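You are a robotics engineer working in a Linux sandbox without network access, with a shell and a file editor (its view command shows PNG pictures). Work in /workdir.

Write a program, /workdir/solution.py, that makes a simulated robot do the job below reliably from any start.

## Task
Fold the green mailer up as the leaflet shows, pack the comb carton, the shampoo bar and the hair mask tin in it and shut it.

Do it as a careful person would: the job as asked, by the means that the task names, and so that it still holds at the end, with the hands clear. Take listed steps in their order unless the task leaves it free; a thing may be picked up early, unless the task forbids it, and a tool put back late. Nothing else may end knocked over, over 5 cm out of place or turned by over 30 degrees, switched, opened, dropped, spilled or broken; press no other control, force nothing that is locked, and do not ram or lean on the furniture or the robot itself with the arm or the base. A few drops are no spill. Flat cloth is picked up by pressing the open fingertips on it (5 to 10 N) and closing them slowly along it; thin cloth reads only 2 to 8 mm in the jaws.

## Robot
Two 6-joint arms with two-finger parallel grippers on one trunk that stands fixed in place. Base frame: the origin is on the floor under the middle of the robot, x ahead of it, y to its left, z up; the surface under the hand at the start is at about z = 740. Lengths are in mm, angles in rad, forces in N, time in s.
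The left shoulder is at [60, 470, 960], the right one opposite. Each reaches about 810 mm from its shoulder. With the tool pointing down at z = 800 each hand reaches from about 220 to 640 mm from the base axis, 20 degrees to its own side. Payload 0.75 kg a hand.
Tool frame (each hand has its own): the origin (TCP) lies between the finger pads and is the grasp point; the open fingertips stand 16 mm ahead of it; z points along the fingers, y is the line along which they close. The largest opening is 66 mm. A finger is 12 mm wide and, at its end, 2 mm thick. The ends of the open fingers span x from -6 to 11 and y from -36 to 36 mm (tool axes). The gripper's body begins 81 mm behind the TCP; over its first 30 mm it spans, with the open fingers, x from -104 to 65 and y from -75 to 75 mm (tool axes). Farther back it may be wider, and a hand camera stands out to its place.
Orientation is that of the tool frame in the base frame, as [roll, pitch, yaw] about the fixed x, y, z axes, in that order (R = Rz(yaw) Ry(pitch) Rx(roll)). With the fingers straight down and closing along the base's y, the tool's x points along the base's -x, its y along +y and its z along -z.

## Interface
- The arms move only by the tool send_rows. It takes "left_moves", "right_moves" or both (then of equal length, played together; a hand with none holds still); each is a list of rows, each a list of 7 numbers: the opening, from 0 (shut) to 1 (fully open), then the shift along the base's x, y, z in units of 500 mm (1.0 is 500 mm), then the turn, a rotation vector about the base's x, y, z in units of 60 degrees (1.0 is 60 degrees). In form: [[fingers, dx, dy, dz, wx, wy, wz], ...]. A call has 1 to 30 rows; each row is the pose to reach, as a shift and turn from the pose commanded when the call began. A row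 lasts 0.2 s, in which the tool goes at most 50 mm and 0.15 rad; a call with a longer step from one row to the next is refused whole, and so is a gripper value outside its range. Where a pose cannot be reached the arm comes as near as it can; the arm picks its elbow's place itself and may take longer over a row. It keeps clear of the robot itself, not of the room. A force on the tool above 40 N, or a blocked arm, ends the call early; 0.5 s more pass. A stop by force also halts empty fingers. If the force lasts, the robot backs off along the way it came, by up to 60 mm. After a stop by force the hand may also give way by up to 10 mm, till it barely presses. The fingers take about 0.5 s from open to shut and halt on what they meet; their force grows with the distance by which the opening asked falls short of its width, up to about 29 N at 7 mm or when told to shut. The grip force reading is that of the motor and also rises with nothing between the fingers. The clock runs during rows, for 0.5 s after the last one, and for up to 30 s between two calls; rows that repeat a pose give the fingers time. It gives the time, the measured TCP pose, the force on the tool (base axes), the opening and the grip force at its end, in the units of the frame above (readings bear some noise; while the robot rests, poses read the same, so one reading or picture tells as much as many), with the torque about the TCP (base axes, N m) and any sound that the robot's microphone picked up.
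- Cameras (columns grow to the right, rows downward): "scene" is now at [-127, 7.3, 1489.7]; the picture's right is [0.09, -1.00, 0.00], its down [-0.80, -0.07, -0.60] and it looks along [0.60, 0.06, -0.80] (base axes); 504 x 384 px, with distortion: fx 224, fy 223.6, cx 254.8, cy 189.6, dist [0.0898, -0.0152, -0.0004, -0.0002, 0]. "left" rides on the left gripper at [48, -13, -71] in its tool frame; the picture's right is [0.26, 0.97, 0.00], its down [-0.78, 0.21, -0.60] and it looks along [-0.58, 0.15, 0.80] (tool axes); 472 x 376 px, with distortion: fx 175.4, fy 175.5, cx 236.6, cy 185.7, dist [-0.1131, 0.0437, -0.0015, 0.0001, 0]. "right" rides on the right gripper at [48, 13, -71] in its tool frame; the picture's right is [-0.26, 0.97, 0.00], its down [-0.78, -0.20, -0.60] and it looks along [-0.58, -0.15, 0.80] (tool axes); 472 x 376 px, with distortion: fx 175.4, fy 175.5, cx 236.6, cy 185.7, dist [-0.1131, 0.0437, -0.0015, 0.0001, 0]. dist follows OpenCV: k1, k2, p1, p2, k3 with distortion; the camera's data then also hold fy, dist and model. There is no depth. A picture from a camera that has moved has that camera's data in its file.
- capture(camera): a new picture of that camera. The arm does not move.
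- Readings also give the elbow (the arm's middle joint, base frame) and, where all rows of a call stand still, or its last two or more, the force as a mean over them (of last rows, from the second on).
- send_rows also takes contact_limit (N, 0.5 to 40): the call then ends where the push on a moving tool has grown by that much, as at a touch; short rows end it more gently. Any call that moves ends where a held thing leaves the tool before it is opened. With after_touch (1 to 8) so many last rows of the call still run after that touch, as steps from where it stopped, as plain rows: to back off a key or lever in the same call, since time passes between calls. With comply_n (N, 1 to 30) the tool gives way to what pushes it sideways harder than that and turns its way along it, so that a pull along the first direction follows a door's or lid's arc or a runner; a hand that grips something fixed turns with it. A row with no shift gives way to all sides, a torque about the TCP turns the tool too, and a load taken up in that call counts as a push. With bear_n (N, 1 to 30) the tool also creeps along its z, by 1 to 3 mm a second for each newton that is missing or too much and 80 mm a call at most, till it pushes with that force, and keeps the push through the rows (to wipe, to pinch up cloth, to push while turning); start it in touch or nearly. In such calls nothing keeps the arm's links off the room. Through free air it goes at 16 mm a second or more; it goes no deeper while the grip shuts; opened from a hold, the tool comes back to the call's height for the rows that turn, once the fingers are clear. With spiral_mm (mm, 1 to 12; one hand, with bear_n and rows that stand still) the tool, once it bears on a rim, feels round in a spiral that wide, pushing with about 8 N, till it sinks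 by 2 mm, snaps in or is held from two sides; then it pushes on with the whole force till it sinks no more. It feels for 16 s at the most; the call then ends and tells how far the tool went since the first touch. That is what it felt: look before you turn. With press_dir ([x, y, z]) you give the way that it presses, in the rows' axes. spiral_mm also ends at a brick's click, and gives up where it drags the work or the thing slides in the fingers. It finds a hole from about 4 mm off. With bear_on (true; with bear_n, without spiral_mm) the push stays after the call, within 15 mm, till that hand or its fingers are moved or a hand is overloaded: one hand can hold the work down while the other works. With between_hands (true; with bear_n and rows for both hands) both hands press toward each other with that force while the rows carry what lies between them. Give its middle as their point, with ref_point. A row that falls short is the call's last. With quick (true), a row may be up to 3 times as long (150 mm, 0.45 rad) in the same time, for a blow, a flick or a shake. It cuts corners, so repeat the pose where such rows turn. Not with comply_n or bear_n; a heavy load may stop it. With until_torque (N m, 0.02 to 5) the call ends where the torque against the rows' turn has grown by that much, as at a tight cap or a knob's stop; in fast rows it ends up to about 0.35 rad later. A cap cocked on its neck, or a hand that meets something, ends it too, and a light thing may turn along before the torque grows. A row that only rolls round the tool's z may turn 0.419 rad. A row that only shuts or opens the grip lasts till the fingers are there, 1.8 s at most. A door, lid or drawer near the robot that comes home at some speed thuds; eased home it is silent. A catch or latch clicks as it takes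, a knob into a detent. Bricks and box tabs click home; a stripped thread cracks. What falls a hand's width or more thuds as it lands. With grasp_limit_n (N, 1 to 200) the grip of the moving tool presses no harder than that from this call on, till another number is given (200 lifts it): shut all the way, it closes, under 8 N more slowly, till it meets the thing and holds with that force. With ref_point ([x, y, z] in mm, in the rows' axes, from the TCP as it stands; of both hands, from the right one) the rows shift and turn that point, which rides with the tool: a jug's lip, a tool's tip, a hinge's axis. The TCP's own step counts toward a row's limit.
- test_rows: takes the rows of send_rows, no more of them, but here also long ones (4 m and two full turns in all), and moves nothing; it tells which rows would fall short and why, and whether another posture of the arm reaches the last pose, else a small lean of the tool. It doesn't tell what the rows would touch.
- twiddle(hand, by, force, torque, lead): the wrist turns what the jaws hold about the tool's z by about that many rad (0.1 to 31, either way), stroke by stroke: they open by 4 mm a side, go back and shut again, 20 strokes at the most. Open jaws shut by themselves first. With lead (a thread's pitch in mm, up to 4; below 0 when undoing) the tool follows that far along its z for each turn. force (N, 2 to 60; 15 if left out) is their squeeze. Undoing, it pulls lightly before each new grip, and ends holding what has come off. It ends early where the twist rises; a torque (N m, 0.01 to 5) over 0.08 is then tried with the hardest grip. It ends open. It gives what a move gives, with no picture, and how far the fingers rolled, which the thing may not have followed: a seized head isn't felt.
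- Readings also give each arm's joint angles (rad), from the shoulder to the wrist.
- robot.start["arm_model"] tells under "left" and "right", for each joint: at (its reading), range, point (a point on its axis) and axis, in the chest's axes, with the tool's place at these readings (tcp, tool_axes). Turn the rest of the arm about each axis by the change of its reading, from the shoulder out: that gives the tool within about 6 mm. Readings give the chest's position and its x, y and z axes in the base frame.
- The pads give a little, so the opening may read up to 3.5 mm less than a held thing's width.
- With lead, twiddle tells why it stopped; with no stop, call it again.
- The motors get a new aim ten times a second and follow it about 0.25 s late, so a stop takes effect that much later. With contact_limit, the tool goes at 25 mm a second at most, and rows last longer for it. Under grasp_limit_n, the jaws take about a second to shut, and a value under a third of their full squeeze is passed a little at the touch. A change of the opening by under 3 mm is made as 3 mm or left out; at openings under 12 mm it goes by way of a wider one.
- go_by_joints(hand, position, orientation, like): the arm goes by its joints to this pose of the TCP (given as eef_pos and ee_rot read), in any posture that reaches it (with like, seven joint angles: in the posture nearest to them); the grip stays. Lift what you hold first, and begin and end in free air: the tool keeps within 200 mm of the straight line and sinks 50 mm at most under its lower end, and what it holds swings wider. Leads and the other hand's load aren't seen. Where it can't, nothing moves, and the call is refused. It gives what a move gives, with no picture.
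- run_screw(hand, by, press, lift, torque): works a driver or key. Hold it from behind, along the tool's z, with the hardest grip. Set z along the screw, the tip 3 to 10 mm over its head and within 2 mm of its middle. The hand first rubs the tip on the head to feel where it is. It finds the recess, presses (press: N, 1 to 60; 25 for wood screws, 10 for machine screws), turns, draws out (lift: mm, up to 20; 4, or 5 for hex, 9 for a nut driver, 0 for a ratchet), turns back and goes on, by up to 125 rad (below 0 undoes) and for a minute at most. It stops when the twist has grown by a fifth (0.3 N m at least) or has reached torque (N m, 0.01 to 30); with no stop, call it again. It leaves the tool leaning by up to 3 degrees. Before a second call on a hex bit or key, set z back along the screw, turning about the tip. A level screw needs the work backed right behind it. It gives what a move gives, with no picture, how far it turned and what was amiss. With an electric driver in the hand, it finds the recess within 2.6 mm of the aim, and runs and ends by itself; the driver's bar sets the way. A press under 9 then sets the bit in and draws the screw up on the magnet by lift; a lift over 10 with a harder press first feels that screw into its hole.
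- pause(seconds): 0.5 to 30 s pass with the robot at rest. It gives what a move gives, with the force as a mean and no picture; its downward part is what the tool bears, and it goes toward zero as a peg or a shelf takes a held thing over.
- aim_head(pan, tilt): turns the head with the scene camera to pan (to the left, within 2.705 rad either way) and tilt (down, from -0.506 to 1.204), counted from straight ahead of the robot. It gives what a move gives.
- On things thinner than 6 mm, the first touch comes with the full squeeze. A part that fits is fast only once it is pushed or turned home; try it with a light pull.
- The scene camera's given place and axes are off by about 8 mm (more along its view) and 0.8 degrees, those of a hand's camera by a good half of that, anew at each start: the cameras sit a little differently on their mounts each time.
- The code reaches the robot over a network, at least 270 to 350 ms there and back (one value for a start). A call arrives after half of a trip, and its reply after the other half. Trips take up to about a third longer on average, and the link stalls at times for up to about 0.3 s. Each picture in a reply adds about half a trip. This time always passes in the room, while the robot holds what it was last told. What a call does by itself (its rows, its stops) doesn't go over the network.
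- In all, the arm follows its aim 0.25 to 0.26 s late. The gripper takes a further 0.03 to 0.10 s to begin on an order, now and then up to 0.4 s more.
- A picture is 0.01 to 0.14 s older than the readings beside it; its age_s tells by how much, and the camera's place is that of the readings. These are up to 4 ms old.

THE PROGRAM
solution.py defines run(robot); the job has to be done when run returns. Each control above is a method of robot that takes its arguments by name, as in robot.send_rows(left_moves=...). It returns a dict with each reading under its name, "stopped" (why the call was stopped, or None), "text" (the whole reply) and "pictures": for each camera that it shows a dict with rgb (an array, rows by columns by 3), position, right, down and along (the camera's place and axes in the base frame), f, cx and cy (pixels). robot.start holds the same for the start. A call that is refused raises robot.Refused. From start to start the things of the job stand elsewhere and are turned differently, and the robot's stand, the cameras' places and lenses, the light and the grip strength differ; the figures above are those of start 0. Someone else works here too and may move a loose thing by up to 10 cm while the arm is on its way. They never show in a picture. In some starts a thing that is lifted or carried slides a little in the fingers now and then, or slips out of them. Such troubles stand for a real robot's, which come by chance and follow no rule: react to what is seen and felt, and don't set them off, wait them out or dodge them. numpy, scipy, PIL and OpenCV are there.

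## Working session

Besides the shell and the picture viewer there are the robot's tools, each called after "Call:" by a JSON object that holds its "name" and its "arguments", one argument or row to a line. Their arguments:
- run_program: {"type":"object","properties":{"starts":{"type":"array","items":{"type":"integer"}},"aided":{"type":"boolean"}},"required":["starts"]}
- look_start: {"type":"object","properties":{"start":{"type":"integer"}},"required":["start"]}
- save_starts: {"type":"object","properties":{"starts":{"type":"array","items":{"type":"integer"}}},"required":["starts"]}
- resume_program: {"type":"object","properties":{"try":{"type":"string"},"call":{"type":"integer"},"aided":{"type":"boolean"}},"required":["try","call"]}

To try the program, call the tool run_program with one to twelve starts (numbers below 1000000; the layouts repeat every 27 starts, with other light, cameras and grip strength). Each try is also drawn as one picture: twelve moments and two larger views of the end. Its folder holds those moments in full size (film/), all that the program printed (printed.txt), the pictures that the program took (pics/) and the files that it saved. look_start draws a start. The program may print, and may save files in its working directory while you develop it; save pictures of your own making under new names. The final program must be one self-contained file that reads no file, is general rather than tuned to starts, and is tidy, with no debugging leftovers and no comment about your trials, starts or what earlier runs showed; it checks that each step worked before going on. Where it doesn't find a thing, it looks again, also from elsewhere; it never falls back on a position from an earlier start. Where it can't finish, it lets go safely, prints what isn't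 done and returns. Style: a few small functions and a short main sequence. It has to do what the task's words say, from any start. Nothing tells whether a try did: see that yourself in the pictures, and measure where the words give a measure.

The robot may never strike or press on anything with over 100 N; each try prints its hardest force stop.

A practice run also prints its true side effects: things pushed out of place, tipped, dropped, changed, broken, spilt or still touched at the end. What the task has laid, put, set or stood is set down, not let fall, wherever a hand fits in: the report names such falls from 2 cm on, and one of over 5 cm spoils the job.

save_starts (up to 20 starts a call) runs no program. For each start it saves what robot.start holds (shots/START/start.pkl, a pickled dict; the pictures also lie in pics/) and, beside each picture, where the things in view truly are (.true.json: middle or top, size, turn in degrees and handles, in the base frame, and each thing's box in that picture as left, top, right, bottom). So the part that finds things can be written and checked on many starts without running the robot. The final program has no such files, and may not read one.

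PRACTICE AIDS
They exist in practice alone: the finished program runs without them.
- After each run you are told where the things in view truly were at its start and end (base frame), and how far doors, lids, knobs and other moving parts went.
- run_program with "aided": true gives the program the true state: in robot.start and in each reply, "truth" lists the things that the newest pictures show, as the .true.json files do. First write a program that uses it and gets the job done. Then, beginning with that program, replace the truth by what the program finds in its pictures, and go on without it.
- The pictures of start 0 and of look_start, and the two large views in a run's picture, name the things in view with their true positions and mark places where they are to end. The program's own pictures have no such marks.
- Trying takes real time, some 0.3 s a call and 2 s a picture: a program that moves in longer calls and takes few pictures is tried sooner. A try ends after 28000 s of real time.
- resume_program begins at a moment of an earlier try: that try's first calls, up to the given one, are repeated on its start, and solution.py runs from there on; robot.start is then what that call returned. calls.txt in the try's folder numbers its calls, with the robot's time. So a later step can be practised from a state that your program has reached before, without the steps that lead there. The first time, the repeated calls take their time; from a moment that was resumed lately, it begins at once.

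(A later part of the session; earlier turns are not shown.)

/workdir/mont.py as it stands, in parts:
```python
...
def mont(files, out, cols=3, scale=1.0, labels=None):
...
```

View /workdir/v/a.png

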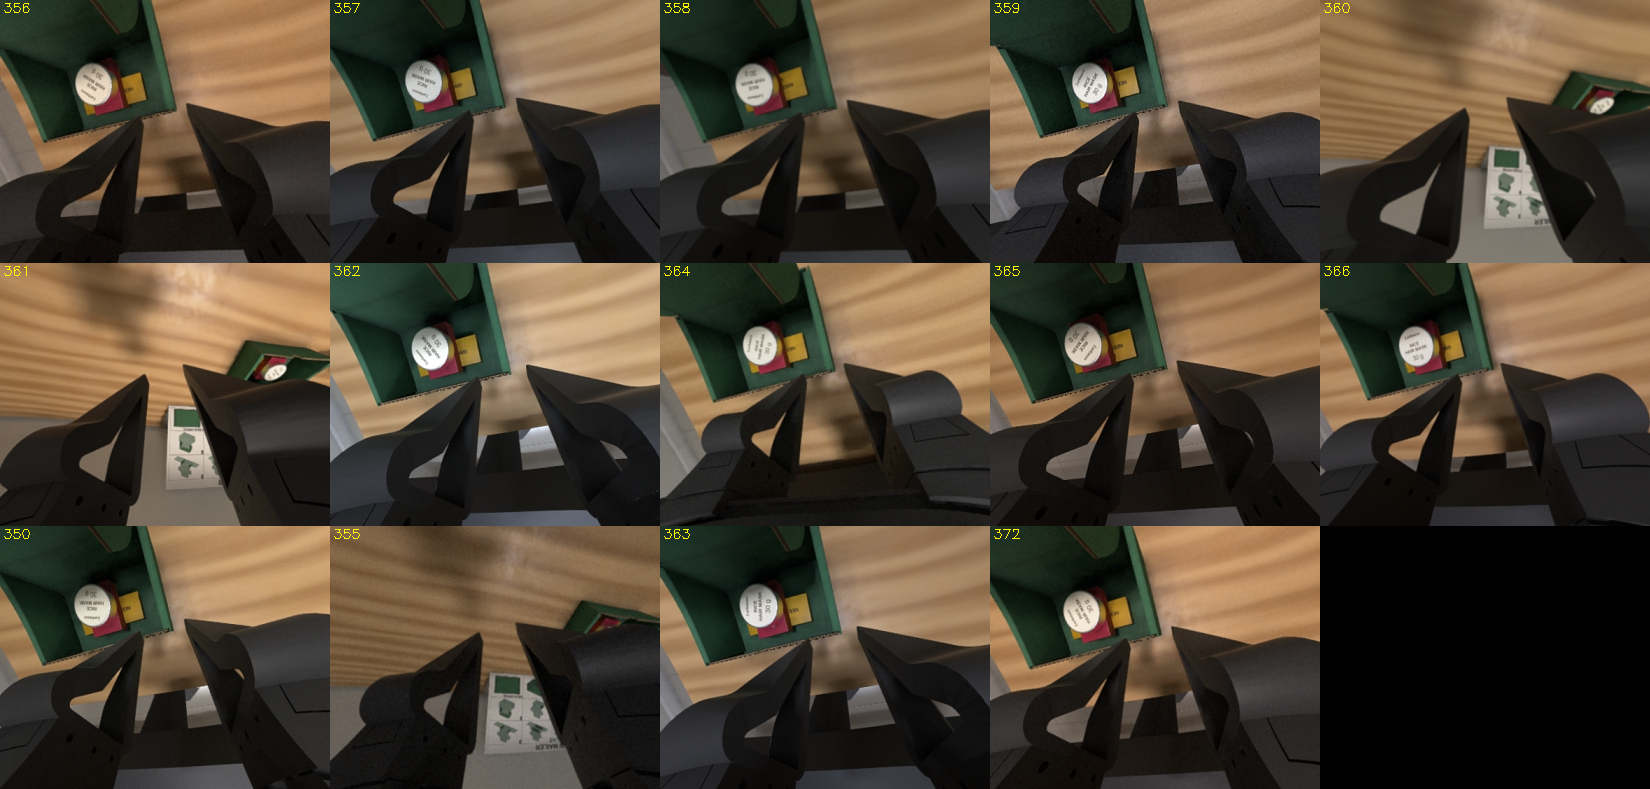

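View /workdir/v/b.png

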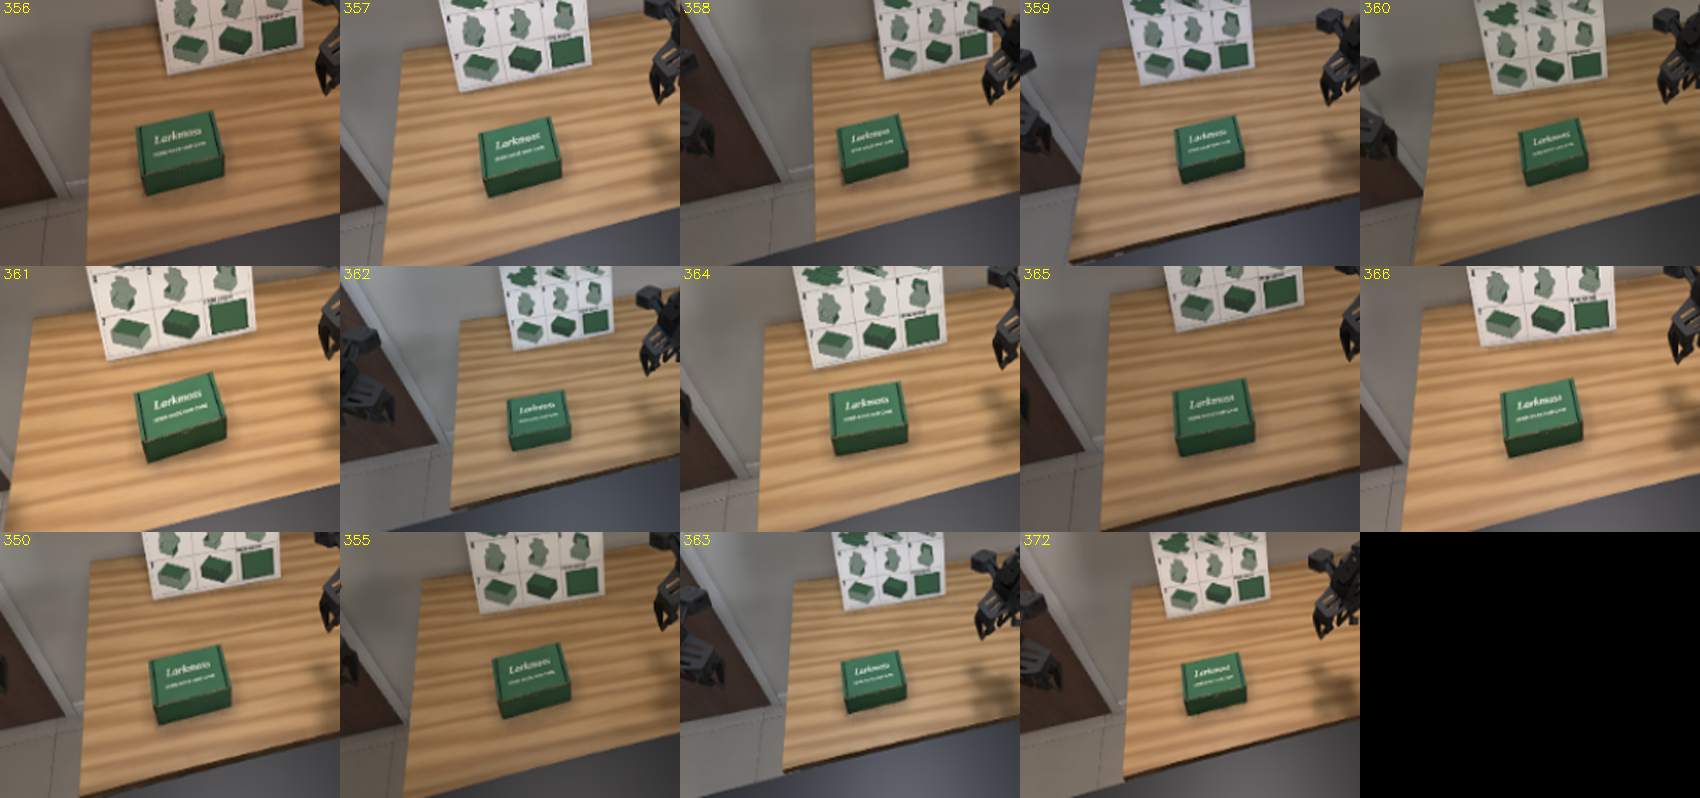

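```bash
cd /workdir; python3 - <<'EOF'
import glob,cv2
from mont import mont
fs=[];ls=[]
for r in ('runs/139_start355','runs/142_start360','runs/142_start361'):
    for f in sorted(glob.glob(r+'/pics/*_right.png'))[-5:]: fs.append(f); ls.append(r[-3:]+' '+f[-13:])
mont(fs,'v/a.png',5,0.7,ls)
EOF
cat src/i_lid.py
```

```text
# ----------------------------------------------------------------- the lid

STATION_LID = flat(405, -15, -90)


def hold_wall(job, hand):
    grip = lambda out: job.box @ tip_at([-SIDE[hand] * 88.5, -30, 54], axes(26, 90, 90)) @ pose([0, 0, -out])
    job.hover(hand, lambda: grip(65), 36)
    job.rig.go({hand: grip(0)}, speed=60)
    job.pinch(hand, hand + " wall", WALL)
    job.press(hand, 10)


def crease_tuck(job):
    """Bends the tuck by its right edge, only so far that it will bear on the front wall and keep the lid shut."""
    rig = job.rig
    grip = lambda angle, out=0: job.box @ job.panel("tuck", {"tuck": angle}) @ tip_at(
        [51, 270, 1.5], axes(90, 210, 120)) @ pose([0, 0, -out])
    job.travel(RIGHT, grip(0, 60), 50)
    rig.go({RIGHT: grip(0)}, speed=60)
    job.pinch(RIGHT, "tuck")
    job.angles["tuck"] = 63
    rig.go({RIGHT: lambda u: grip(120 * u)}, rest=6)
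    rig.go({RIGHT: lambda u: grip(mix(120, 65, u))})
    job.pinch(RIGHT, "tuck")
    rig.go({}, opening={RIGHT: 20}, rest=2)
    rig.go({RIGHT: grip(65, 70)})
    job.park(RIGHT)


def at_wing(job, hand, angle, out=0):
    """The tool, from the side, with its front fingertip on a wing and the other behind the lid; and its opening."""
    s, wing = -SIDE[hand], hand + " wing"
    tip = apply(job.panel(wing, {wing: angle}), [s * 128, 184, -1.5])
    R, opening = axes(75, 90 + 90 * s, 90 + 90 * s), np.clip(64 - tip[1] + (175 - angle) / 6, 0, OPEN)
    return job.box @ tip_at(tip, R, finger(R, -Y, opening)) @ pose([0, 0, -out]), opening


def fold_wing(job, hand):
    """A finger sweeps the wing round; then the jaws squeeze it against the lid. Tells whether they had it."""
    job.travel(hand, *at_wing(job, hand, -25, 50))
    job.trace(hand, at_wing, [(-25, 50), (-25, 0)], 70, 1)
    job.trace(hand, at_wing, [(-25,), (175,)], 70, 20)
    job.rig.go({}, opening={hand: 0}, rest=11)
    job.rig.run()
    folded = 5.5 < job.rig[hand].gap < 14
    job.trace(hand, at_wing, [(175,), (95,)], 120, 8)
    job.angles[hand + " wing"] = 96 * folded
    job.trace(hand, at_wing, [(95, 0), (95, 60)], 120, 1)
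    return folded


def over_lid(job, panel, y, angles, pitch, way, opening, up):
    """The tool with one fingertip on the outside of the lid or the tuck; and its opening."""
    tip = apply(job.panel(panel, angles), [-20, y, -1.5]) + up * Z
    R = rot(X, pitch) @ axes(np.interp(angles["lid"], [0, 30], [42, 20]), 180, 0)
    return job.box @ tip_at(tip, R, finger(R, way, opening)), opening


def astride_tuck(job, hand, lid, tuck, r, up):
    """One fingertip is on the tuck, r from its crease, and one on the lid."""
    pitch = np.interp(lid, [30, 45, 58, 66], [0, 17, 28, 33])
    opening = min(OPEN, (r * sin(tuck) + 3) / cos(lid - pitch))
    return over_lid(job, "tuck", 245 + r, {"lid": lid, "tuck": tuck}, pitch, -Y, opening, up)


def on_lid(job, hand, lid, pitch, opening, up):
    return over_lid(job, "lid", 207, {"lid": lid}, pitch, Y, opening, up)


def under_tuck(job, hand, lid, gap, out):
    """The shut tool, from the side, a gap off the tuck's inner face; and its opening."""
    tip = apply(job.panel("tuck", {"lid": lid}), [48, 287, CARD + gap])
    return job.box @ tip_at(tip, axes(78, 160, 160)) @ pose([0, 0, -out]), 0


def reopen_lid(job):
    """Bends a half shut lid back, by its tuck, till it stands upright by itself."""
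    lid = job.angles["lid"]
    job.travel(RIGHT, *under_tuck(job, RIGHT, lid, 24, 70))
    job.trace(RIGHT, under_tuck, [(lid, 24, 70), (lid, 24, 0), (lid - 10, 8, 0)], 60, 2)
    job.trace(RIGHT, under_tuck, [(lid - 10, 8, 0), (-40, 8, 0), (8, 8, 0)], 70, 16)
    job.trace(RIGHT, under_tuck, [(8, 8, 0), (8, 20, 80)], 70, 1)
    job.park(RIGHT)
    job.angles["lid"] = 2


def steer_tuck(job):
    """The right jaws bend the tuck till it meets the wings, and lead it down behind the front wall."""
    lid, tuck = job.angles.get("lid", 0), job.angles["tuck"]
    keys = [(max(lid, key[0]), *key[1:]) for key in (
        (0, tuck, 44, 26), (0, tuck, 44, 0), (5, 95, 45, 0), (15, 120, 47, 0), (30, 124, 47, 2), (45, 126, 47, 4),
        (57, 126, 46, 4), (65, 122, 40, 2))]
    job.travel(RIGHT, *astride_tuck(job, RIGHT, *keys[0]))
    job.trace(RIGHT, astride_tuck, keys[:2], 50)
    job.press(RIGHT, 5)
    job.trace(RIGHT, astride_tuck, keys[1:4], 30)
    job.rig.go({}, push={RIGHT: job.box[:3, :3] @ [0, 3, -4]})
    job.trace(RIGHT, astride_tuck, keys[3:], 30)
    job.press(RIGHT, 5, 0)
    job.trace(RIGHT, on_lid, [(66, 33, 46, 0), (68, 10, OPEN, 0)], 40)


def hold_down(job, x):
    """The left fingers, on edge, press on the left wall's top. Tells whether they have stayed on it."""
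    on_wall = lambda z: job.box @ tip_at([x, -33, z], axes(65, 0, 0))
    job.hover(LEFT, lambda: on_wall(112), 0, {"tuck": 6, "lid": 6})
    job.rig.go({LEFT: on_wall(81)}, speed=40)
    job.press(LEFT, 20, 6)
    job.rig.run()
    if job.rig[LEFT].height > 67:
        return True
    job.back_off(LEFT, 60)
    return False


def while_held_down(job, work):
    require(any(hold_down(job, x) for x in (-80, -77, -74)), "the mailer could not be held down")
    work(job)
    job.press(LEFT, 0, 3)
    job.rig.go({LEFT: raised(job.rig[LEFT].goal, 15)}, speed=20, rest=2)
    job.back_off(LEFT, 70)


def press_lid(job):
    """Presses the lid home from where the right hand is. Tells whether it has stayed shut."""
    job.trace(RIGHT, on_lid, [(68, 10, OPEN, 0), (90, 10, OPEN, 0)], 30, 8)
    job.press(RIGHT, 12, 8)
    job.press(RIGHT, 0)
    job.trace(RIGHT, on_lid, [(90, 10, OPEN, 0), (90, 10, OPEN, 60)], 40, 1)
    job.park(RIGHT)
    job.angles.update({"lid": 91, "tuck": 89})
    beside = lambda: job.box @ tip_at([-230, -40, 122], axes(85, 0, 0))
    job.hover(LEFT, beside, OPEN, {"lid": 8}, {"lid": 50, "tuck": 60}, {"lid": 12, "tuck": 60})
    return job.angles["lid"] > 87.5


def shut_lid(job):
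    """Steers the tuck in unless it is in already, and presses the lid. Tells whether that has stayed shut."""
    lid = job.angles.get("lid", 0)
    if 15 < lid < 65:
        while_held_down(job, reopen_lid)
    if lid < 65:
        while_held_down(job, steer_tuck)
    else:
        job.travel(RIGHT, *on_lid(job, RIGHT, 68, 10, OPEN, 20))
    return press_lid(job)


def shut(job):
    for hand, other in ((RIGHT, LEFT), (LEFT, RIGHT)):
        hold_wall(job, other)
        if hand == RIGHT:
            crease_tuck(job)
        require(any(fold_wing(job, hand) for _ in range(2)), f"the {hand} wing could not be folded")
        job.back_off(other, 80, 30)
        job.park(other)
        job.park(hand)
    require(any(shut_lid(job) for _ in range(3)), "the lid does not stay shut")
    job.park(LEFT)
    job.rig.run()
```

View /workdir/v/a.png

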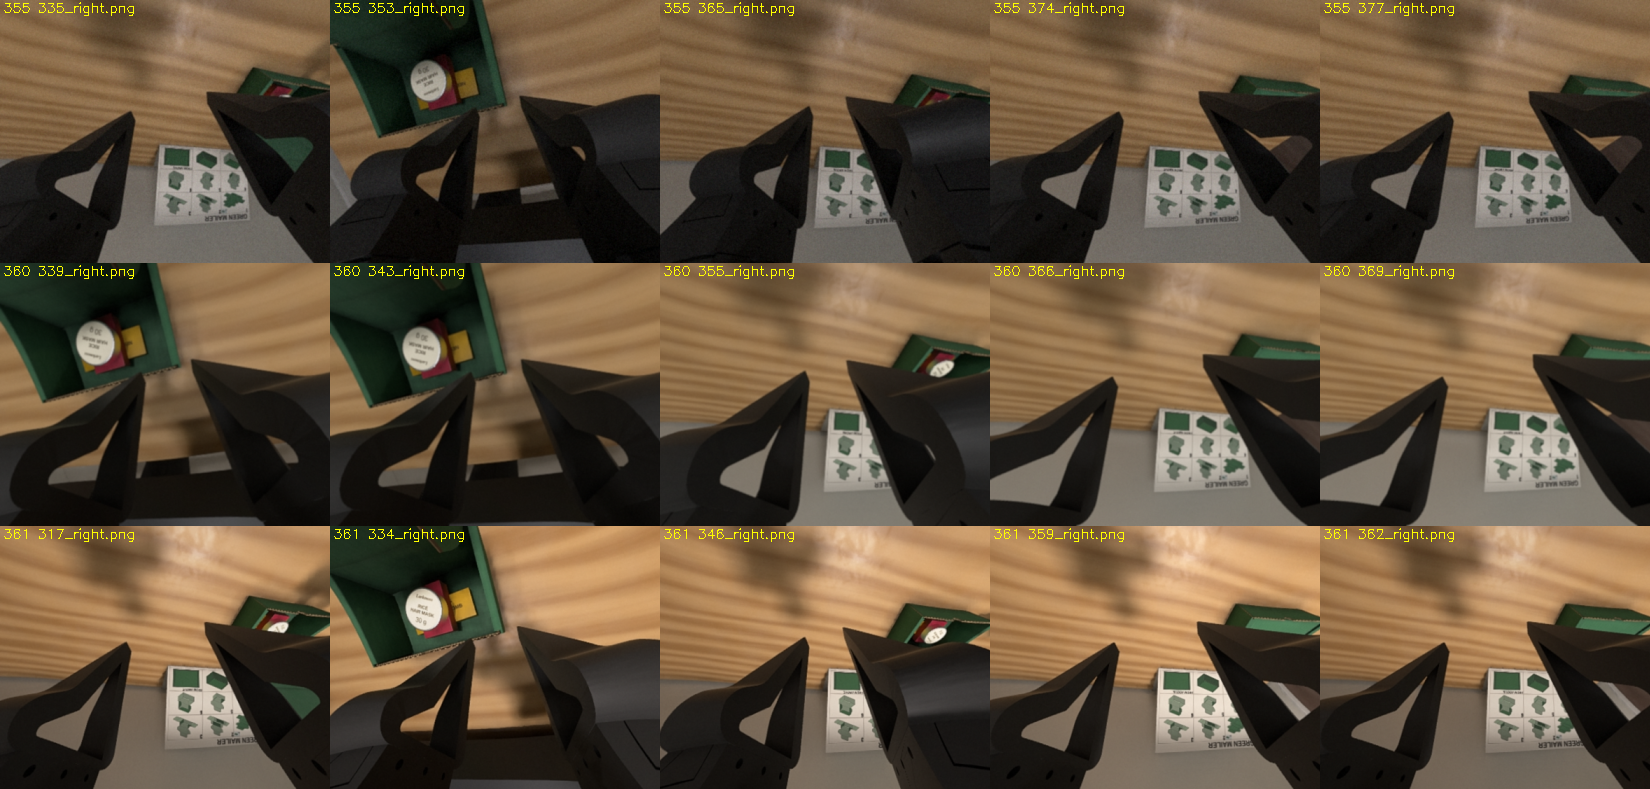

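Call:
{"name": "run_program", "arguments": {
  "starts": [368,369,370,371,373,374,375,376,378,379,380,381]
}}

```text
start 368: the program ran to its end; ended at 929 s after 305 calls; force stops 0; side effects: none; picture: runs/143_start368/film.png
truly, at the start (base frame, mm): green mailer middle [290.0, -83.0, 741.0], turned -103.0 degrees; comb carton middle [592.0, 120.0, 748.0], turned 5.0 degrees; green mailer inside top [293.0, -84.0, 743.0], turned -103.0 degrees; shampoo bar middle [332.0, 210.0, 750.0], turned -171.0 degrees; hair mask tin middle [489.0, 219.0, 749.0], turned 0.0 degrees; green mailer front wall middle [198.0, -61.0, 741.0], turned to 0.0 degrees (shut 90.0, open 0.0); green mailer back wall middle [382.0, -104.0, 741.0], turned to -0.0 degrees (shut 90.0, open 0.0); green mailer left inner wall middle [336.0, 118.0, 741.0], turned to 0.0 degrees (shut 90.0, open 0.0); green mailer left outer wall middle [319.0, 43.0, 741.0], turned to -0.0 degrees (shut 90.0, open 0.0); green mailer left front ear middle [225.0, 52.0, 741.0], turned to -0.0 degrees (shut 90.0, open 0.0); green mailer right outer wall middle [260.0, -208.0, 741.0], turned to -0.0 degrees (shut 90.0, open 0.0); green mailer left wall top middle [327.0, 81.0, 741.0], turned to 0.0 degrees (shut 90.0, open 0.0); green mailer right front ear middle [172.0, -175.0, 741.0], turned to -0.0 degrees (shut 90.0, open 0.0); green mailer left back ear middle [407.0, 10.0, 741.0], turned to 0.0 degrees (shut 90.0, open 0.0); green mailer right back ear middle [354.0, -217.0, 741.0], turned to 0.0 degrees (shut 90.0, open 0.0); green mailer right wall top middle [252.0, -246.0, 741.0], turned to 0.0 degrees (shut 90.0, open 0.0)
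truly, at the end (base frame, mm): green mailer right wall top middle [425.0, -101.0, 813.0], turned to 90.3 degrees (shut 90.0, open 0.0); green mailer left wall top middle [415.0, 79.0, 812.0], turned to 94.4 degrees (shut 90.0, open 0.0); green mailer right outer wall middle [425.0, -105.0, 777.0], turned to 89.6 degrees (shut 90.0, open 0.0); green mailer right inner wall middle [425.0, -98.0, 778.0], turned to 89.1 degrees (shut 90.0, open 0.0); green mailer left outer wall middle [415.0, 82.0, 777.0], turned to 89.6 degrees (shut 90.0, open 0.0); green mailer left inner wall middle [415.0, 75.0, 777.0], turned to 85.1 degrees (shut 90.0, open 0.0); green mailer lid middle [420.0, -11.0, 810.0], turned to 91.3 degrees (shut 90.0, open 0.0); green mailer front wall middle [361.0, -15.0, 777.0], turned to 89.3 degrees (shut 90.0, open 0.0)
truly, parts that move: green mailer front wall turns from 90 (shut) to 0 (open) degrees: 0 at the start, 0 to 159.3 on the way, 89.3 at the end; green mailer back wall turns from 90 (shut) to 0 (open) degrees: -0 at the start, -0.6 to 92.3 on the way, 91 at the end; green mailer left inner wall turns from 90 (shut) to 0 (open) degrees: 0 at the start, 0 to 106.7 on the way, 85.1 at the end; green mailer left outer wall turns from 90 (shut) to 0 (open) degrees: -0 at the start, -0 to 90.3 on the way, 89.6 at the end; green mailer left front ear turns from 90 (shut) to 0 (open) degrees: -0 at the start, -70.8 to 122.7 on the way, 89.5 at the end; green mailer right outer wall turns from 90 (shut) to 0 (open) degrees: -0 at the start, -0 to 90.3 on the way, 89.6 at the end; green mailer left wall top turns from 90 (shut) to 0 (open) degrees: 0 at the start, 0 to 97.2 on the way, 94.4 at the end; green mailer right front ear turns from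 90 (shut) to 0 (open) degrees: -0 at the start, -70.8 to 122.9 on the way, 89.5 at the end
The mailer is folded, packed and shut.

start 369: the program ran to its end; ended at 937 s after 315 calls; force stops 0; side effects: none; picture: runs/143_start369/film.png
truly, at the start (base frame, mm): green mailer middle [289.0, -91.0, 741.0], turned -72.0 degrees; comb carton middle [525.0, 113.0, 748.0], turned -7.0 degrees; green mailer inside top [292.0, -90.0, 743.0], turned -72.0 degrees; shampoo bar middle [459.0, 200.0, 750.0], turned 132.0 degrees; hair mask tin middle [367.0, 179.0, 749.0], turned 91.0 degrees; green mailer back wall middle [378.0, -61.0, 741.0], turned to -0.0 degrees (shut 90.0, open 0.0); green mailer right outer wall middle [329.0, -214.0, 741.0], turned to -0.0 degrees (shut 90.0, open 0.0); green mailer right back ear middle [414.0, -172.0, 741.0], turned to 0.0 degrees (shut 90.0, open 0.0); green mailer front wall middle [199.0, -121.0, 741.0], turned to 0.0 degrees (shut 90.0, open 0.0); green mailer right wall top middle [341.0, -251.0, 741.0], turned to 0.0 degrees (shut 90.0, open 0.0); green mailer right front ear middle [237.0, -231.0, 741.0], turned to -0.0 degrees (shut 90.0, open 0.0); green mailer lid middle [466.0, -32.0, 741.0], turned to -0.0 degrees (shut 90.0, open 0.0); green mailer left back ear middle [340.0, 48.0, 741.0], turned to 0.0 degrees (shut 90.0, open 0.0); green mailer left outer wall middle [248.0, 31.0, 741.0], turned to -0.0 degrees (shut 90.0, open 0.0); green mailer right lid wing middle [501.0, -135.0, 741.0], turned to 0.0 degrees (shut 90.0, open 0.0); green mailer right inner wall middle [354.0, -287.0, 741.0], turned to 0.0 degrees (shut 90.0, open 0.0)
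truly, at the end (base frame, mm): green mailer right wall top middle [409.0, -104.0, 813.0], turned to 87.9 degrees (shut 90.0, open 0.0); green mailer left wall top middle [393.0, 76.0, 812.0], turned to 94.6 degrees (shut 90.0, open 0.0); green mailer right outer wall middle [409.0, -107.0, 777.0], turned to 89.6 degrees (shut 90.0, open 0.0); green mailer right inner wall middle [408.0, -100.0, 778.0], turned to 91.5 degrees (shut 90.0, open 0.0); green mailer left outer wall middle [393.0, 79.0, 777.0], turned to 89.6 degrees (shut 90.0, open 0.0); green mailer left inner wall middle [393.0, 72.0, 777.0], turned to 84.8 degrees (shut 90.0, open 0.0); green mailer lid middle [401.0, -14.0, 810.0], turned to 91.2 degrees (shut 90.0, open 0.0); green mailer front wall middle [342.0, -19.0, 777.0], turned to 89.3 degrees (shut 90.0, open 0.0)
truly, parts that move: green mailer back wall turns from 90 (shut) to 0 (open) degrees: -0 at the start, -0.1 to 92.4 on the way, 91.1 at the end; green mailer right outer wall turns from 90 (shut) to 0 (open) degrees: -0 at the start, -0.2 to 90.3 on the way, 89.6 at the end; green mailer right back ear turns from 90 (shut) to 0 (open) degrees: 0 at the start, 0 to 159.7 on the way, 89.5 at the end; green mailer front wall turns from 90 (shut) to 0 (open) degrees: 0 at the start, 0 to 159.6 on the way, 89.3 at the end; green mailer right wall top turns from 90 (shut) to 0 (open) degrees: 0 at the start, 0 to 99.2 on the way, 87.9 at the end; green mailer right front ear turns from 90 (shut) to 0 (open) degrees: -0 at the start, -72.1 to 119 on the way, 89.5 at the end; green mailer lid turns from 90 (shut) to 0 (open) degrees: -0 at the start, -3.6 to 91.2 on the way, 91.2 at the end; green mailer left back ear turns from 90 (shut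) to 0 (open) degrees: 0 at the start, 0 to 106.1 on the way, 89.5 at the end
The mailer is folded, packed and shut.

start 370: the program ran to its end; ended at 929 s after 302 calls; force stops 0; side effects: none; picture: runs/143_start370/film.png
truly, at the start (base frame, mm): green mailer middle [269.0, -62.0, 741.0], turned -91.0 degrees; comb carton middle [595.0, 199.0, 748.0], turned -150.0 degrees; green mailer inside top [273.0, -62.0, 743.0], turned -91.0 degrees; shampoo bar middle [367.0, 247.0, 750.0], turned -87.0 degrees; hair mask tin middle [466.0, 175.0, 749.0], turned -77.0 degrees; green mailer back wall middle [364.0, -63.0, 741.0], turned to -0.0 degrees (shut 90.0, open 0.0); green mailer lid middle [456.0, -64.0, 741.0], turned to -0.0 degrees (shut 90.0, open 0.0); green mailer right back ear middle [361.0, -179.0, 741.0], turned to 0.0 degrees (shut 90.0, open 0.0); green mailer left back ear middle [363.0, 53.0, 741.0], turned to 0.0 degrees (shut 90.0, open 0.0); green mailer right outer wall middle [267.0, -191.0, 741.0], turned to -0.0 degrees (shut 90.0, open 0.0); green mailer left outer wall middle [271.0, 67.0, 741.0], turned to -0.0 degrees (shut 90.0, open 0.0); green mailer right lid wing middle [455.0, -173.0, 741.0], turned to 0.0 degrees (shut 90.0, open 0.0); green mailer left lid wing middle [458.0, 44.0, 741.0], turned to 0.0 degrees (shut 90.0, open 0.0); green mailer front wall middle [175.0, -61.0, 741.0], turned to -0.0 degrees (shut 90.0, open 0.0); green mailer right wall top middle [267.0, -230.0, 741.0], turned to 0.0 degrees (shut 90.0, open 0.0); green mailer left wall top middle [271.0, 106.0, 741.0], turned to 0.0 degrees (shut 90.0, open 0.0)
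truly, at the end (base frame, mm): green mailer right wall top middle [413.0, -109.0, 813.0], turned to 89.0 degrees (shut 90.0, open 0.0); green mailer right outer wall middle [413.0, -112.0, 777.0], turned to 89.6 degrees (shut 90.0, open 0.0); green mailer right inner wall middle [413.0, -105.0, 778.0], turned to 90.4 degrees (shut 90.0, open 0.0); green mailer left wall top middle [415.0, 72.0, 812.0], turned to 93.8 degrees (shut 90.0, open 0.0); green mailer left outer wall middle [415.0, 75.0, 777.0], turned to 89.6 degrees (shut 90.0, open 0.0); green mailer left inner wall middle [415.0, 68.0, 777.0], turned to 85.6 degrees (shut 90.0, open 0.0); green mailer lid middle [414.0, -19.0, 810.0], turned to 91.2 degrees (shut 90.0, open 0.0); green mailer front wall middle [354.0, -18.0, 777.0], turned to 89.3 degrees (shut 90.0, open 0.0)
truly, parts that move: green mailer back wall turns from 90 (shut) to 0 (open) degrees: -0 at the start, -0.6 to 92.3 on the way, 91.1 at the end; green mailer lid turns from 90 (shut) to 0 (open) degrees: -0 at the start, -3.5 to 91.3 on the way, 91.2 at the end; green mailer right back ear turns from 90 (shut) to 0 (open) degrees: 0 at the start, 0 to 155.7 on the way, 89.5 at the end; green mailer left back ear turns from 90 (shut) to 0 (open) degrees: 0 at the start, 0 to 106.5 on the way, 89.5 at the end; green mailer right outer wall turns from 90 (shut) to 0 (open) degrees: -0 at the start, -0.1 to 90.3 on the way, 89.6 at the end; green mailer left outer wall turns from 90 (shut) to 0 (open) degrees: -0 at the start, -0 to 90.3 on the way, 89.6 at the end; green mailer right lid wing turns from 90 (shut) to 0 (open) degrees: 0 at the start, -1.4 to 172 on the way, 98.9 at the end; green mailer left lid wing turns from 90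 (shut) to 0 (open) degrees: 0 at the start, 0 to 172 on the way, 98.8 at the end
The mailer is folded, packed and shut.

start 371: the program ran to its end; ended at 982 s after 320 calls; force stops 0; side effects: none; picture: runs/143_start371/film.png
truly, at the start (base frame, mm): green mailer middle [360.0, -157.0, 741.0], turned -111.0 degrees; comb carton middle [654.0, 185.0, 748.0], turned 157.0 degrees; green mailer inside top [363.0, -159.0, 743.0], turned -111.0 degrees; shampoo bar middle [408.0, 214.0, 750.0], turned -66.0 degrees; hair mask tin middle [491.0, 164.0, 749.0], turned 4.0 degrees; green mailer left inner wall middle [434.0, 35.0, 741.0], turned to 0.0 degrees (shut 90.0, open 0.0); green mailer left wall top middle [420.0, -1.0, 741.0], turned to 0.0 degrees (shut 90.0, open 0.0); green mailer left front ear middle [315.0, -15.0, 741.0], turned to -0.0 degrees (shut 90.0, open 0.0); green mailer front wall middle [272.0, -124.0, 741.0], turned to 0.0 degrees (shut 90.0, open 0.0); green mailer left outer wall middle [406.0, -37.0, 741.0], turned to -0.0 degrees (shut 90.0, open 0.0); green mailer right front ear middle [231.0, -232.0, 741.0], turned to -0.0 degrees (shut 90.0, open 0.0); green mailer right outer wall middle [313.0, -278.0, 741.0], turned to -0.0 degrees (shut 90.0, open 0.0); green mailer left back ear middle [489.0, -82.0, 741.0], turned to 0.0 degrees (shut 90.0, open 0.0); green mailer back wall middle [448.0, -191.0, 741.0], turned to -0.0 degrees (shut 90.0, open 0.0); green mailer right wall top middle [299.0, -314.0, 741.0], turned to 0.0 degrees (shut 90.0, open 0.0); green mailer right back ear middle [405.0, -300.0, 741.0], turned to 0.0 degrees (shut 90.0, open 0.0)
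truly, at the end (base frame, mm): green mailer right wall top middle [409.0, -110.0, 812.0], turned to 92.2 degrees (shut 90.0, open 0.0); green mailer right outer wall middle [409.0, -114.0, 777.0], turned to 89.6 degrees (shut 90.0, open 0.0); green mailer right inner wall middle [409.0, -106.0, 777.0], turned to 87.2 degrees (shut 90.0, open 0.0); green mailer left wall top middle [404.0, 70.0, 812.0], turned to 94.0 degrees (shut 90.0, open 0.0); green mailer left outer wall middle [404.0, 73.0, 777.0], turned to 89.6 degrees (shut 90.0, open 0.0); green mailer left inner wall middle [404.0, 66.0, 777.0], turned to 85.4 degrees (shut 90.0, open 0.0); green mailer lid middle [407.0, -20.0, 810.0], turned to 91.3 degrees (shut 90.0, open 0.0); green mailer front wall middle [347.0, -22.0, 777.0], turned to 89.3 degrees (shut 90.0, open 0.0)
truly, parts that move: green mailer left inner wall turns from 90 (shut) to 0 (open) degrees: 0 at the start, 0 to 108.3 on the way, 85.4 at the end; green mailer left wall top turns from 90 (shut) to 0 (open) degrees: 0 at the start, 0 to 97.7 on the way, 94 at the end; green mailer left front ear turns from 90 (shut) to 0 (open) degrees: -0 at the start, -71.8 to 126.2 on the way, 89.5 at the end; green mailer front wall turns from 90 (shut) to 0 (open) degrees: 0 at the start, 0 to 159.5 on the way, 89.3 at the end; green mailer left outer wall turns from 90 (shut) to 0 (open) degrees: -0 at the start, -0 to 90.3 on the way, 89.6 at the end; green mailer right front ear turns from 90 (shut) to 0 (open) degrees: -0 at the start, -71.8 to 123.4 on the way, 89.5 at the end; green mailer right outer wall turns from 90 (shut) to 0 (open) degrees: -0 at the start, -0 to 90.4 on the way, 89.6 at the end; green mailer left back ear turns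 from 90 (shut) to 0 (open) degrees: 0 at the start, 0 to 107.2 on the way, 89.5 at the end
The mailer is folded, packed and shut.

start 373: the program ran to its end; ended at 921 s after 300 calls; force stops 0; side effects: none; picture: runs/143_start373/film.png
truly, at the start (base frame, mm): green mailer middle [311.0, -141.0, 741.0], turned -66.0 degrees; comb carton middle [583.0, 125.0, 748.0], turned 166.0 degrees; green mailer inside top [315.0, -139.0, 743.0], turned -66.0 degrees; shampoo bar middle [318.0, 187.0, 750.0], turned -94.0 degrees; hair mask tin middle [464.0, 178.0, 749.0], turned 67.0 degrees; green mailer back wall middle [398.0, -103.0, 741.0], turned to -0.0 degrees (shut 90.0, open 0.0); green mailer right back ear middle [443.0, -210.0, 741.0], turned to 0.0 degrees (shut 90.0, open 0.0); green mailer right outer wall middle [363.0, -259.0, 741.0], turned to -0.0 degrees (shut 90.0, open 0.0); green mailer lid middle [483.0, -66.0, 741.0], turned to -0.0 degrees (shut 90.0, open 0.0); green mailer right lid wing middle [526.0, -165.0, 741.0], turned to 0.0 degrees (shut 90.0, open 0.0); green mailer right wall top middle [378.0, -295.0, 741.0], turned to 0.0 degrees (shut 90.0, open 0.0); green mailer left back ear middle [350.0, 3.0, 741.0], turned to 0.0 degrees (shut 90.0, open 0.0); green mailer front wall middle [225.0, -179.0, 741.0], turned to 0.0 degrees (shut 90.0, open 0.0); green mailer right front ear middle [272.0, -285.0, 741.0], turned to -0.0 degrees (shut 90.0, open 0.0); green mailer right inner wall middle [394.0, -330.0, 741.0], turned to 0.0 degrees (shut 90.0, open 0.0); green mailer left outer wall middle [260.0, -23.0, 741.0], turned to -0.0 degrees (shut 90.0, open 0.0)
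truly, at the end (base frame, mm): green mailer right wall top middle [408.0, -112.0, 812.0], turned to 90.8 degrees (shut 90.0, open 0.0); green mailer right outer wall middle [408.0, -115.0, 777.0], turned to 89.6 degrees (shut 90.0, open 0.0); green mailer right inner wall middle [408.0, -108.0, 777.0], turned to 88.6 degrees (shut 90.0, open 0.0); green mailer left wall top middle [410.0, 69.0, 812.0], turned to 94.8 degrees (shut 90.0, open 0.0); green mailer left outer wall middle [410.0, 72.0, 777.0], turned to 89.7 degrees (shut 90.0, open 0.0); green mailer left inner wall middle [410.0, 65.0, 777.0], turned to 85.3 degrees (shut 90.0, open 0.0); green mailer lid middle [409.0, -22.0, 810.0], turned to 91.2 degrees (shut 90.0, open 0.0); green mailer front wall middle [349.0, -21.0, 777.0], turned to 89.3 degrees (shut 90.0, open 0.0)
truly, parts that move: green mailer back wall turns from 90 (shut) to 0 (open) degrees: -0 at the start, -0.5 to 92.3 on the way, 91.1 at the end; green mailer right back ear turns from 90 (shut) to 0 (open) degrees: 0 at the start, 0 to 159.5 on the way, 89.5 at the end; green mailer right outer wall turns from 90 (shut) to 0 (open) degrees: -0 at the start, -0 to 90.3 on the way, 89.6 at the end; green mailer lid turns from 90 (shut) to 0 (open) degrees: -0 at the start, -2.9 to 91.2 on the way, 91.2 at the end; green mailer right lid wing turns from 90 (shut) to 0 (open) degrees: 0 at the start, 0 to 172 on the way, 98.4 at the end; green mailer right wall top turns from 90 (shut) to 0 (open) degrees: 0 at the start, 0 to 98.6 on the way, 90.8 at the end; green mailer left back ear turns from 90 (shut) to 0 (open) degrees: 0 at the start, 0 to 105 on the way, 89.5 at the end; green mailer front wall turns from 90 (shut) to 0 (open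) degrees: 0 at the start, 0 to 159.6 on the way, 89.3 at the end
The mailer is folded, packed and shut.

start 374: the program ran to its end; ended at 976 s after 319 calls; force stops 0; side effects: none; picture: runs/143_start374/film.png
truly, at the start (base frame, mm): green mailer middle [327.0, -110.0, 741.0], turned -129.0 degrees; comb carton middle [572.0, 154.0, 748.0], turned -85.0 degrees; green mailer inside top [330.0, -113.0, 743.0], turned -129.0 degrees; shampoo bar middle [420.0, 163.0, 750.0], turned 152.0 degrees; hair mask tin middle [317.0, 179.0, 749.0], turned -165.0 degrees; green mailer left front ear middle [328.0, 39.0, 741.0], turned to -0.0 degrees (shut 90.0, open 0.0); green mailer left inner wall middle [457.0, 49.0, 741.0], turned to 0.0 degrees (shut 90.0, open 0.0); green mailer left wall top middle [433.0, 20.0, 741.0], turned to 0.0 degrees (shut 90.0, open 0.0); green mailer back wall middle [400.0, -170.0, 741.0], turned to -0.0 degrees (shut 90.0, open 0.0); green mailer right outer wall middle [245.0, -210.0, 741.0], turned to -0.0 degrees (shut 90.0, open 0.0); green mailer left outer wall middle [408.0, -10.0, 741.0], turned to -0.0 degrees (shut 90.0, open 0.0); green mailer front wall middle [254.0, -51.0, 741.0], turned to 0.0 degrees (shut 90.0, open 0.0); green mailer right back ear middle [325.0, -259.0, 741.0], turned to 0.0 degrees (shut 90.0, open 0.0); green mailer right front ear middle [181.0, -142.0, 741.0], turned to -0.0 degrees (shut 90.0, open 0.0); green mailer right wall top middle [220.0, -240.0, 741.0], turned to 0.0 degrees (shut 90.0, open 0.0); green mailer left back ear middle [472.0, -79.0, 741.0], turned to 0.0 degrees (shut 90.0, open 0.0)
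truly, at the end (base frame, mm): green mailer right wall top middle [410.0, -109.0, 814.0], turned to 69.4 degrees (shut 90.0, open 0.0); green mailer right outer wall middle [410.0, -112.0, 777.0], turned to 89.9 degrees (shut 90.0, open 0.0); green mailer right inner wall middle [410.0, -104.0, 780.0], turned to 108.6 degrees (shut 90.0, open 0.0); green mailer left wall top middle [413.0, 72.0, 812.0], turned to 94.8 degrees (shut 90.0, open 0.0); green mailer left outer wall middle [413.0, 75.0, 777.0], turned to 89.7 degrees (shut 90.0, open 0.0); green mailer left inner wall middle [413.0, 68.0, 777.0], turned to 85.4 degrees (shut 90.0, open 0.0); green mailer lid middle [412.0, -19.0, 810.0], turned to 91.2 degrees (shut 90.0, open 0.0); green mailer front wall middle [352.0, -18.0, 777.0], turned to 89.2 degrees (shut 90.0, open 0.0)
truly, parts that move: green mailer left front ear turns from 90 (shut) to 0 (open) degrees: -0 at the start, -68.2 to 127.6 on the way, 89.5 at the end; green mailer left inner wall turns from 90 (shut) to 0 (open) degrees: 0 at the start, 0 to 109.7 on the way, 85.4 at the end; green mailer left wall top turns from 90 (shut) to 0 (open) degrees: 0 at the start, 0 to 98.2 on the way, 94.8 at the end; green mailer back wall turns from 90 (shut) to 0 (open) degrees: -0 at the start, -0.3 to 92.4 on the way, 91.1 at the end; green mailer right outer wall turns from 90 (shut) to 0 (open) degrees: -0 at the start, -0 to 90.3 on the way, 89.9 at the end; green mailer left outer wall turns from 90 (shut) to 0 (open) degrees: -0 at the start, -0 to 90.3 on the way, 89.7 at the end; green mailer front wall turns from 90 (shut) to 0 (open) degrees: 0 at the start, 0 to 158.8 on the way, 89.2 at the end; green mailer right back ear turns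 from 90 (shut) to 0 (open) degrees: 0 at the start, 0 to 159.1 on the way, 89.6 at the end
The mailer is folded, packed and shut.

start 375: the program ran to its end; ended at 930 s after 306 calls; force stops 0; side effects: none; picture: runs/143_start375/film.png
truly, at the start (base frame, mm): green mailer middle [289.0, -205.0, 741.0], turned -113.0 degrees; comb carton middle [524.0, -18.0, 748.0], turned -133.0 degrees; green mailer inside top [292.0, -206.0, 743.0], turned -113.0 degrees; shampoo bar middle [303.0, 149.0, 750.0], turned -119.0 degrees; hair mask tin middle [417.0, 211.0, 749.0], turned 123.0 degrees; green mailer back wall middle [376.0, -241.0, 741.0], turned to -0.0 degrees (shut 90.0, open 0.0); green mailer lid middle [462.0, -277.0, 741.0], turned to -0.0 degrees (shut 90.0, open 0.0); green mailer left back ear middle [419.0, -133.0, 741.0], turned to 0.0 degrees (shut 90.0, open 0.0); green mailer left lid wing middle [503.0, -176.0, 741.0], turned to 0.0 degrees (shut 90.0, open 0.0); green mailer left inner wall middle [368.0, -14.0, 741.0], turned to 0.0 degrees (shut 90.0, open 0.0); green mailer left wall top middle [353.0, -50.0, 741.0], turned to 0.0 degrees (shut 90.0, open 0.0); green mailer right back ear middle [330.0, -348.0, 741.0], turned to 0.0 degrees (shut 90.0, open 0.0); green mailer right lid wing middle [420.0, -377.0, 741.0], turned to 0.0 degrees (shut 90.0, open 0.0); green mailer tuck flap middle [544.0, -311.0, 741.0], turned to -0.0 degrees (shut 90.0, open 0.0); green mailer left outer wall middle [338.0, -86.0, 741.0], turned to -0.0 degrees (shut 90.0, open 0.0); green mailer left front ear middle [247.0, -62.0, 741.0], turned to -0.0 degrees (shut 90.0, open 0.0)
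truly, at the end (base frame, mm): green mailer right wall top middle [414.0, -113.0, 812.0], turned to 90.8 degrees (shut 90.0, open 0.0); green mailer right outer wall middle [414.0, -117.0, 777.0], turned to 89.6 degrees (shut 90.0, open 0.0); green mailer right inner wall middle [414.0, -110.0, 777.0], turned to 88.7 degrees (shut 90.0, open 0.0); green mailer left wall top middle [414.0, 67.0, 812.0], turned to 94.1 degrees (shut 90.0, open 0.0); green mailer left outer wall middle [414.0, 70.0, 777.0], turned to 89.6 degrees (shut 90.0, open 0.0); green mailer left inner wall middle [414.0, 63.0, 777.0], turned to 85.3 degrees (shut 90.0, open 0.0); green mailer lid middle [414.0, -23.0, 810.0], turned to 91.2 degrees (shut 90.0, open 0.0); green mailer front wall middle [355.0, -23.0, 777.0], turned to 89.3 degrees (shut 90.0, open 0.0); mailer leaflet middle [732.0, -176.0, 873.0], turned -92.0 degrees
truly, parts that move: green mailer back wall turns from 90 (shut) to 0 (open) degrees: -0 at the start, -0.5 to 92.3 on the way, 91.1 at the end; green mailer lid turns from 90 (shut) to 0 (open) degrees: -0 at the start, -3.5 to 91.3 on the way, 91.2 at the end; green mailer left back ear turns from 90 (shut) to 0 (open) degrees: 0 at the start, 0 to 104.1 on the way, 89.5 at the end; green mailer left lid wing turns from 90 (shut) to 0 (open) degrees: 0 at the start, 0 to 172 on the way, 98.4 at the end; green mailer left inner wall turns from 90 (shut) to 0 (open) degrees: 0 at the start, 0 to 110.8 on the way, 85.3 at the end; green mailer left wall top turns from 90 (shut) to 0 (open) degrees: 0 at the start, 0 to 97.6 on the way, 94.1 at the end; green mailer right back ear turns from 90 (shut) to 0 (open) degrees: 0 at the start, 0 to 158.9 on the way, 89.5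 at the end; green mailer right lid wing turns from 90 (shut) to 0 (open) degrees: 0 at the start, -1.4 to 172 on the way, 98.6 at the end
The mailer is folded, packed and shut.

start 376: the program ran to its end; ended at 972 s after 308 calls; force stops 0; side effects: none; picture: runs/143_start376/film.png
truly, at the start (base frame, mm): green mailer middle [377.0, -151.0, 741.0], turned -114.0 degrees; comb carton middle [520.0, 200.0, 748.0], turned 15.0 degrees; green mailer inside top [381.0, -152.0, 743.0], turned -114.0 degrees; shampoo bar middle [487.0, 109.0, 750.0], turned 158.0 degrees; hair mask tin middle [364.0, 149.0, 749.0], turned 63.0 degrees; green mailer front wall middle [291.0, -113.0, 741.0], turned to 0.0 degrees (shut 90.0, open 0.0); green mailer left front ear middle [339.0, -7.0, 741.0], turned to -0.0 degrees (shut 90.0, open 0.0); green mailer left outer wall middle [429.0, -32.0, 741.0], turned to -0.0 degrees (shut 90.0, open 0.0); green mailer right front ear middle [245.0, -220.0, 741.0], turned to -0.0 degrees (shut 90.0, open 0.0); green mailer back wall middle [464.0, -189.0, 741.0], turned to -0.0 degrees (shut 90.0, open 0.0); green mailer left wall top middle [445.0, 3.0, 741.0], turned to 0.0 degrees (shut 90.0, open 0.0); green mailer right outer wall middle [325.0, -269.0, 741.0], turned to -0.0 degrees (shut 90.0, open 0.0); green mailer left back ear middle [509.0, -81.0, 741.0], turned to 0.0 degrees (shut 90.0, open 0.0); green mailer left inner wall middle [460.0, 38.0, 741.0], turned to 0.0 degrees (shut 90.0, open 0.0); green mailer right wall top middle [310.0, -304.0, 741.0], turned to 0.0 degrees (shut 90.0, open 0.0); green mailer right back ear middle [416.0, -295.0, 741.0], turned to 0.0 degrees (shut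 90.0, open 0.0)
truly, at the end (base frame, mm): green mailer right wall top middle [418.0, -106.0, 812.0], turned to 90.8 degrees (shut 90.0, open 0.0); green mailer right outer wall middle [418.0, -109.0, 777.0], turned to 89.6 degrees (shut 90.0, open 0.0); green mailer right inner wall middle [418.0, -102.0, 777.0], turned to 88.6 degrees (shut 90.0, open 0.0); green mailer left wall top middle [417.0, 75.0, 812.0], turned to 94.8 degrees (shut 90.0, open 0.0); green mailer left outer wall middle [417.0, 78.0, 777.0], turned to 89.7 degrees (shut 90.0, open 0.0); green mailer left inner wall middle [417.0, 71.0, 777.0], turned to 85.4 degrees (shut 90.0, open 0.0); green mailer lid middle [417.0, -15.0, 810.0], turned to 91.2 degrees (shut 90.0, open 0.0); green mailer front wall middle [358.0, -16.0, 777.0], turned to 89.3 degrees (shut 90.0, open 0.0)
truly, parts that move: green mailer front wall turns from 90 (shut) to 0 (open) degrees: 0 at the start, -0.1 to 155.9 on the way, 89.3 at the end; green mailer left front ear turns from 90 (shut) to 0 (open) degrees: -0 at the start, -58.6 to 123.1 on the way, 89.5 at the end; green mailer left outer wall turns from 90 (shut) to 0 (open) degrees: -0 at the start, -0 to 90.3 on the way, 89.7 at the end; green mailer right front ear turns from 90 (shut) to 0 (open) degrees: -0 at the start, -58.6 to 123.5 on the way, 89.5 at the end; green mailer back wall turns from 90 (shut) to 0 (open) degrees: -0 at the start, -0.6 to 92.4 on the way, 91.1 at the end; green mailer left wall top turns from 90 (shut) to 0 (open) degrees: 0 at the start, 0 to 98.8 on the way, 94.8 at the end; green mailer right outer wall turns from 90 (shut) to 0 (open) degrees: -0 at the start, -0 to 90.4 on the way, 89.6 at the end; green mailer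 left back ear turns from 90 (shut) to 0 (open) degrees: 0 at the start, 0 to 106.3 on the way, 89.5 at the end
The mailer is folded, packed and shut.

start 378: the program ran to its end; ended at 945 s after 312 calls; force stops 0; side effects: none; picture: runs/143_start378/film.png
truly, at the start (base frame, mm): green mailer middle [324.0, -136.0, 741.0], turned -124.0 degrees; comb carton middle [554.0, 147.0, 748.0], turned 94.0 degrees; green mailer inside top [327.0, -138.0, 743.0], turned -124.0 degrees; shampoo bar middle [281.0, 210.0, 750.0], turned -85.0 degrees; hair mask tin middle [388.0, 187.0, 749.0], turned 57.0 degrees; green mailer left inner wall middle [440.0, 34.0, 741.0], turned to 0.0 degrees (shut 90.0, open 0.0); green mailer left front ear middle [313.0, 13.0, 741.0], turned to -0.0 degrees (shut 90.0, open 0.0); green mailer left wall top middle [419.0, 3.0, 741.0], turned to 0.0 degrees (shut 90.0, open 0.0); green mailer front wall middle [246.0, -82.0, 741.0], turned to 0.0 degrees (shut 90.0, open 0.0); green mailer back wall middle [402.0, -189.0, 741.0], turned to -0.0 degrees (shut 90.0, open 0.0); green mailer left outer wall middle [397.0, -29.0, 741.0], turned to -0.0 degrees (shut 90.0, open 0.0); green mailer left back ear middle [466.0, -92.0, 741.0], turned to 0.0 degrees (shut 90.0, open 0.0); green mailer right outer wall middle [251.0, -242.0, 741.0], turned to -0.0 degrees (shut 90.0, open 0.0); green mailer right front ear middle [181.0, -179.0, 741.0], turned to -0.0 degrees (shut 90.0, open 0.0); green mailer right back ear middle [335.0, -284.0, 741.0], turned to 0.0 degrees (shut 90.0, open 0.0); green mailer right wall top middle [229.0, -274.0, 741.0], turned to 0.0 degrees (shut 90.0, open 0.0)
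truly, at the end (base frame, mm): green mailer right wall top middle [402.0, -109.0, 812.0], turned to 90.7 degrees (shut 90.0, open 0.0); green mailer right outer wall middle [402.0, -112.0, 777.0], turned to 89.6 degrees (shut 90.0, open 0.0); green mailer right inner wall middle [402.0, -105.0, 777.0], turned to 88.7 degrees (shut 90.0, open 0.0); green mailer left wall top middle [400.0, 71.0, 812.0], turned to 94.9 degrees (shut 90.0, open 0.0); green mailer left outer wall middle [400.0, 75.0, 777.0], turned to 89.7 degrees (shut 90.0, open 0.0); green mailer left inner wall middle [400.0, 68.0, 777.0], turned to 85.3 degrees (shut 90.0, open 0.0); green mailer lid middle [401.0, -19.0, 810.0], turned to 91.2 degrees (shut 90.0, open 0.0); green mailer front wall middle [342.0, -19.0, 777.0], turned to 89.3 degrees (shut 90.0, open 0.0)
truly, parts that move: green mailer left inner wall turns from 90 (shut) to 0 (open) degrees: 0 at the start, 0 to 99.6 on the way, 85.3 at the end; green mailer left front ear turns from 90 (shut) to 0 (open) degrees: -0 at the start, -71.4 to 126.7 on the way, 89.5 at the end; green mailer left wall top turns from 90 (shut) to 0 (open) degrees: 0 at the start, 0 to 98.9 on the way, 94.9 at the end; green mailer front wall turns from 90 (shut) to 0 (open) degrees: 0 at the start, 0 to 159.4 on the way, 89.3 at the end; green mailer back wall turns from 90 (shut) to 0 (open) degrees: -0 at the start, -0.1 to 92.4 on the way, 91.1 at the end; green mailer left outer wall turns from 90 (shut) to 0 (open) degrees: -0 at the start, -0 to 90.3 on the way, 89.7 at the end; green mailer left back ear turns from 90 (shut) to 0 (open) degrees: 0 at the start, 0 to 105.9 on the way, 89.5 at the end; green mailer right outer wall turns from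 90 (shut) to 0 (open) degrees: -0 at the start, -0 to 90.3 on the way, 89.6 at the end
The mailer is folded, packed and shut.

start 379: the program ran to its end; ended at 963 s after 312 calls; force stops 0; side effects: none; picture: runs/143_start379/film.png
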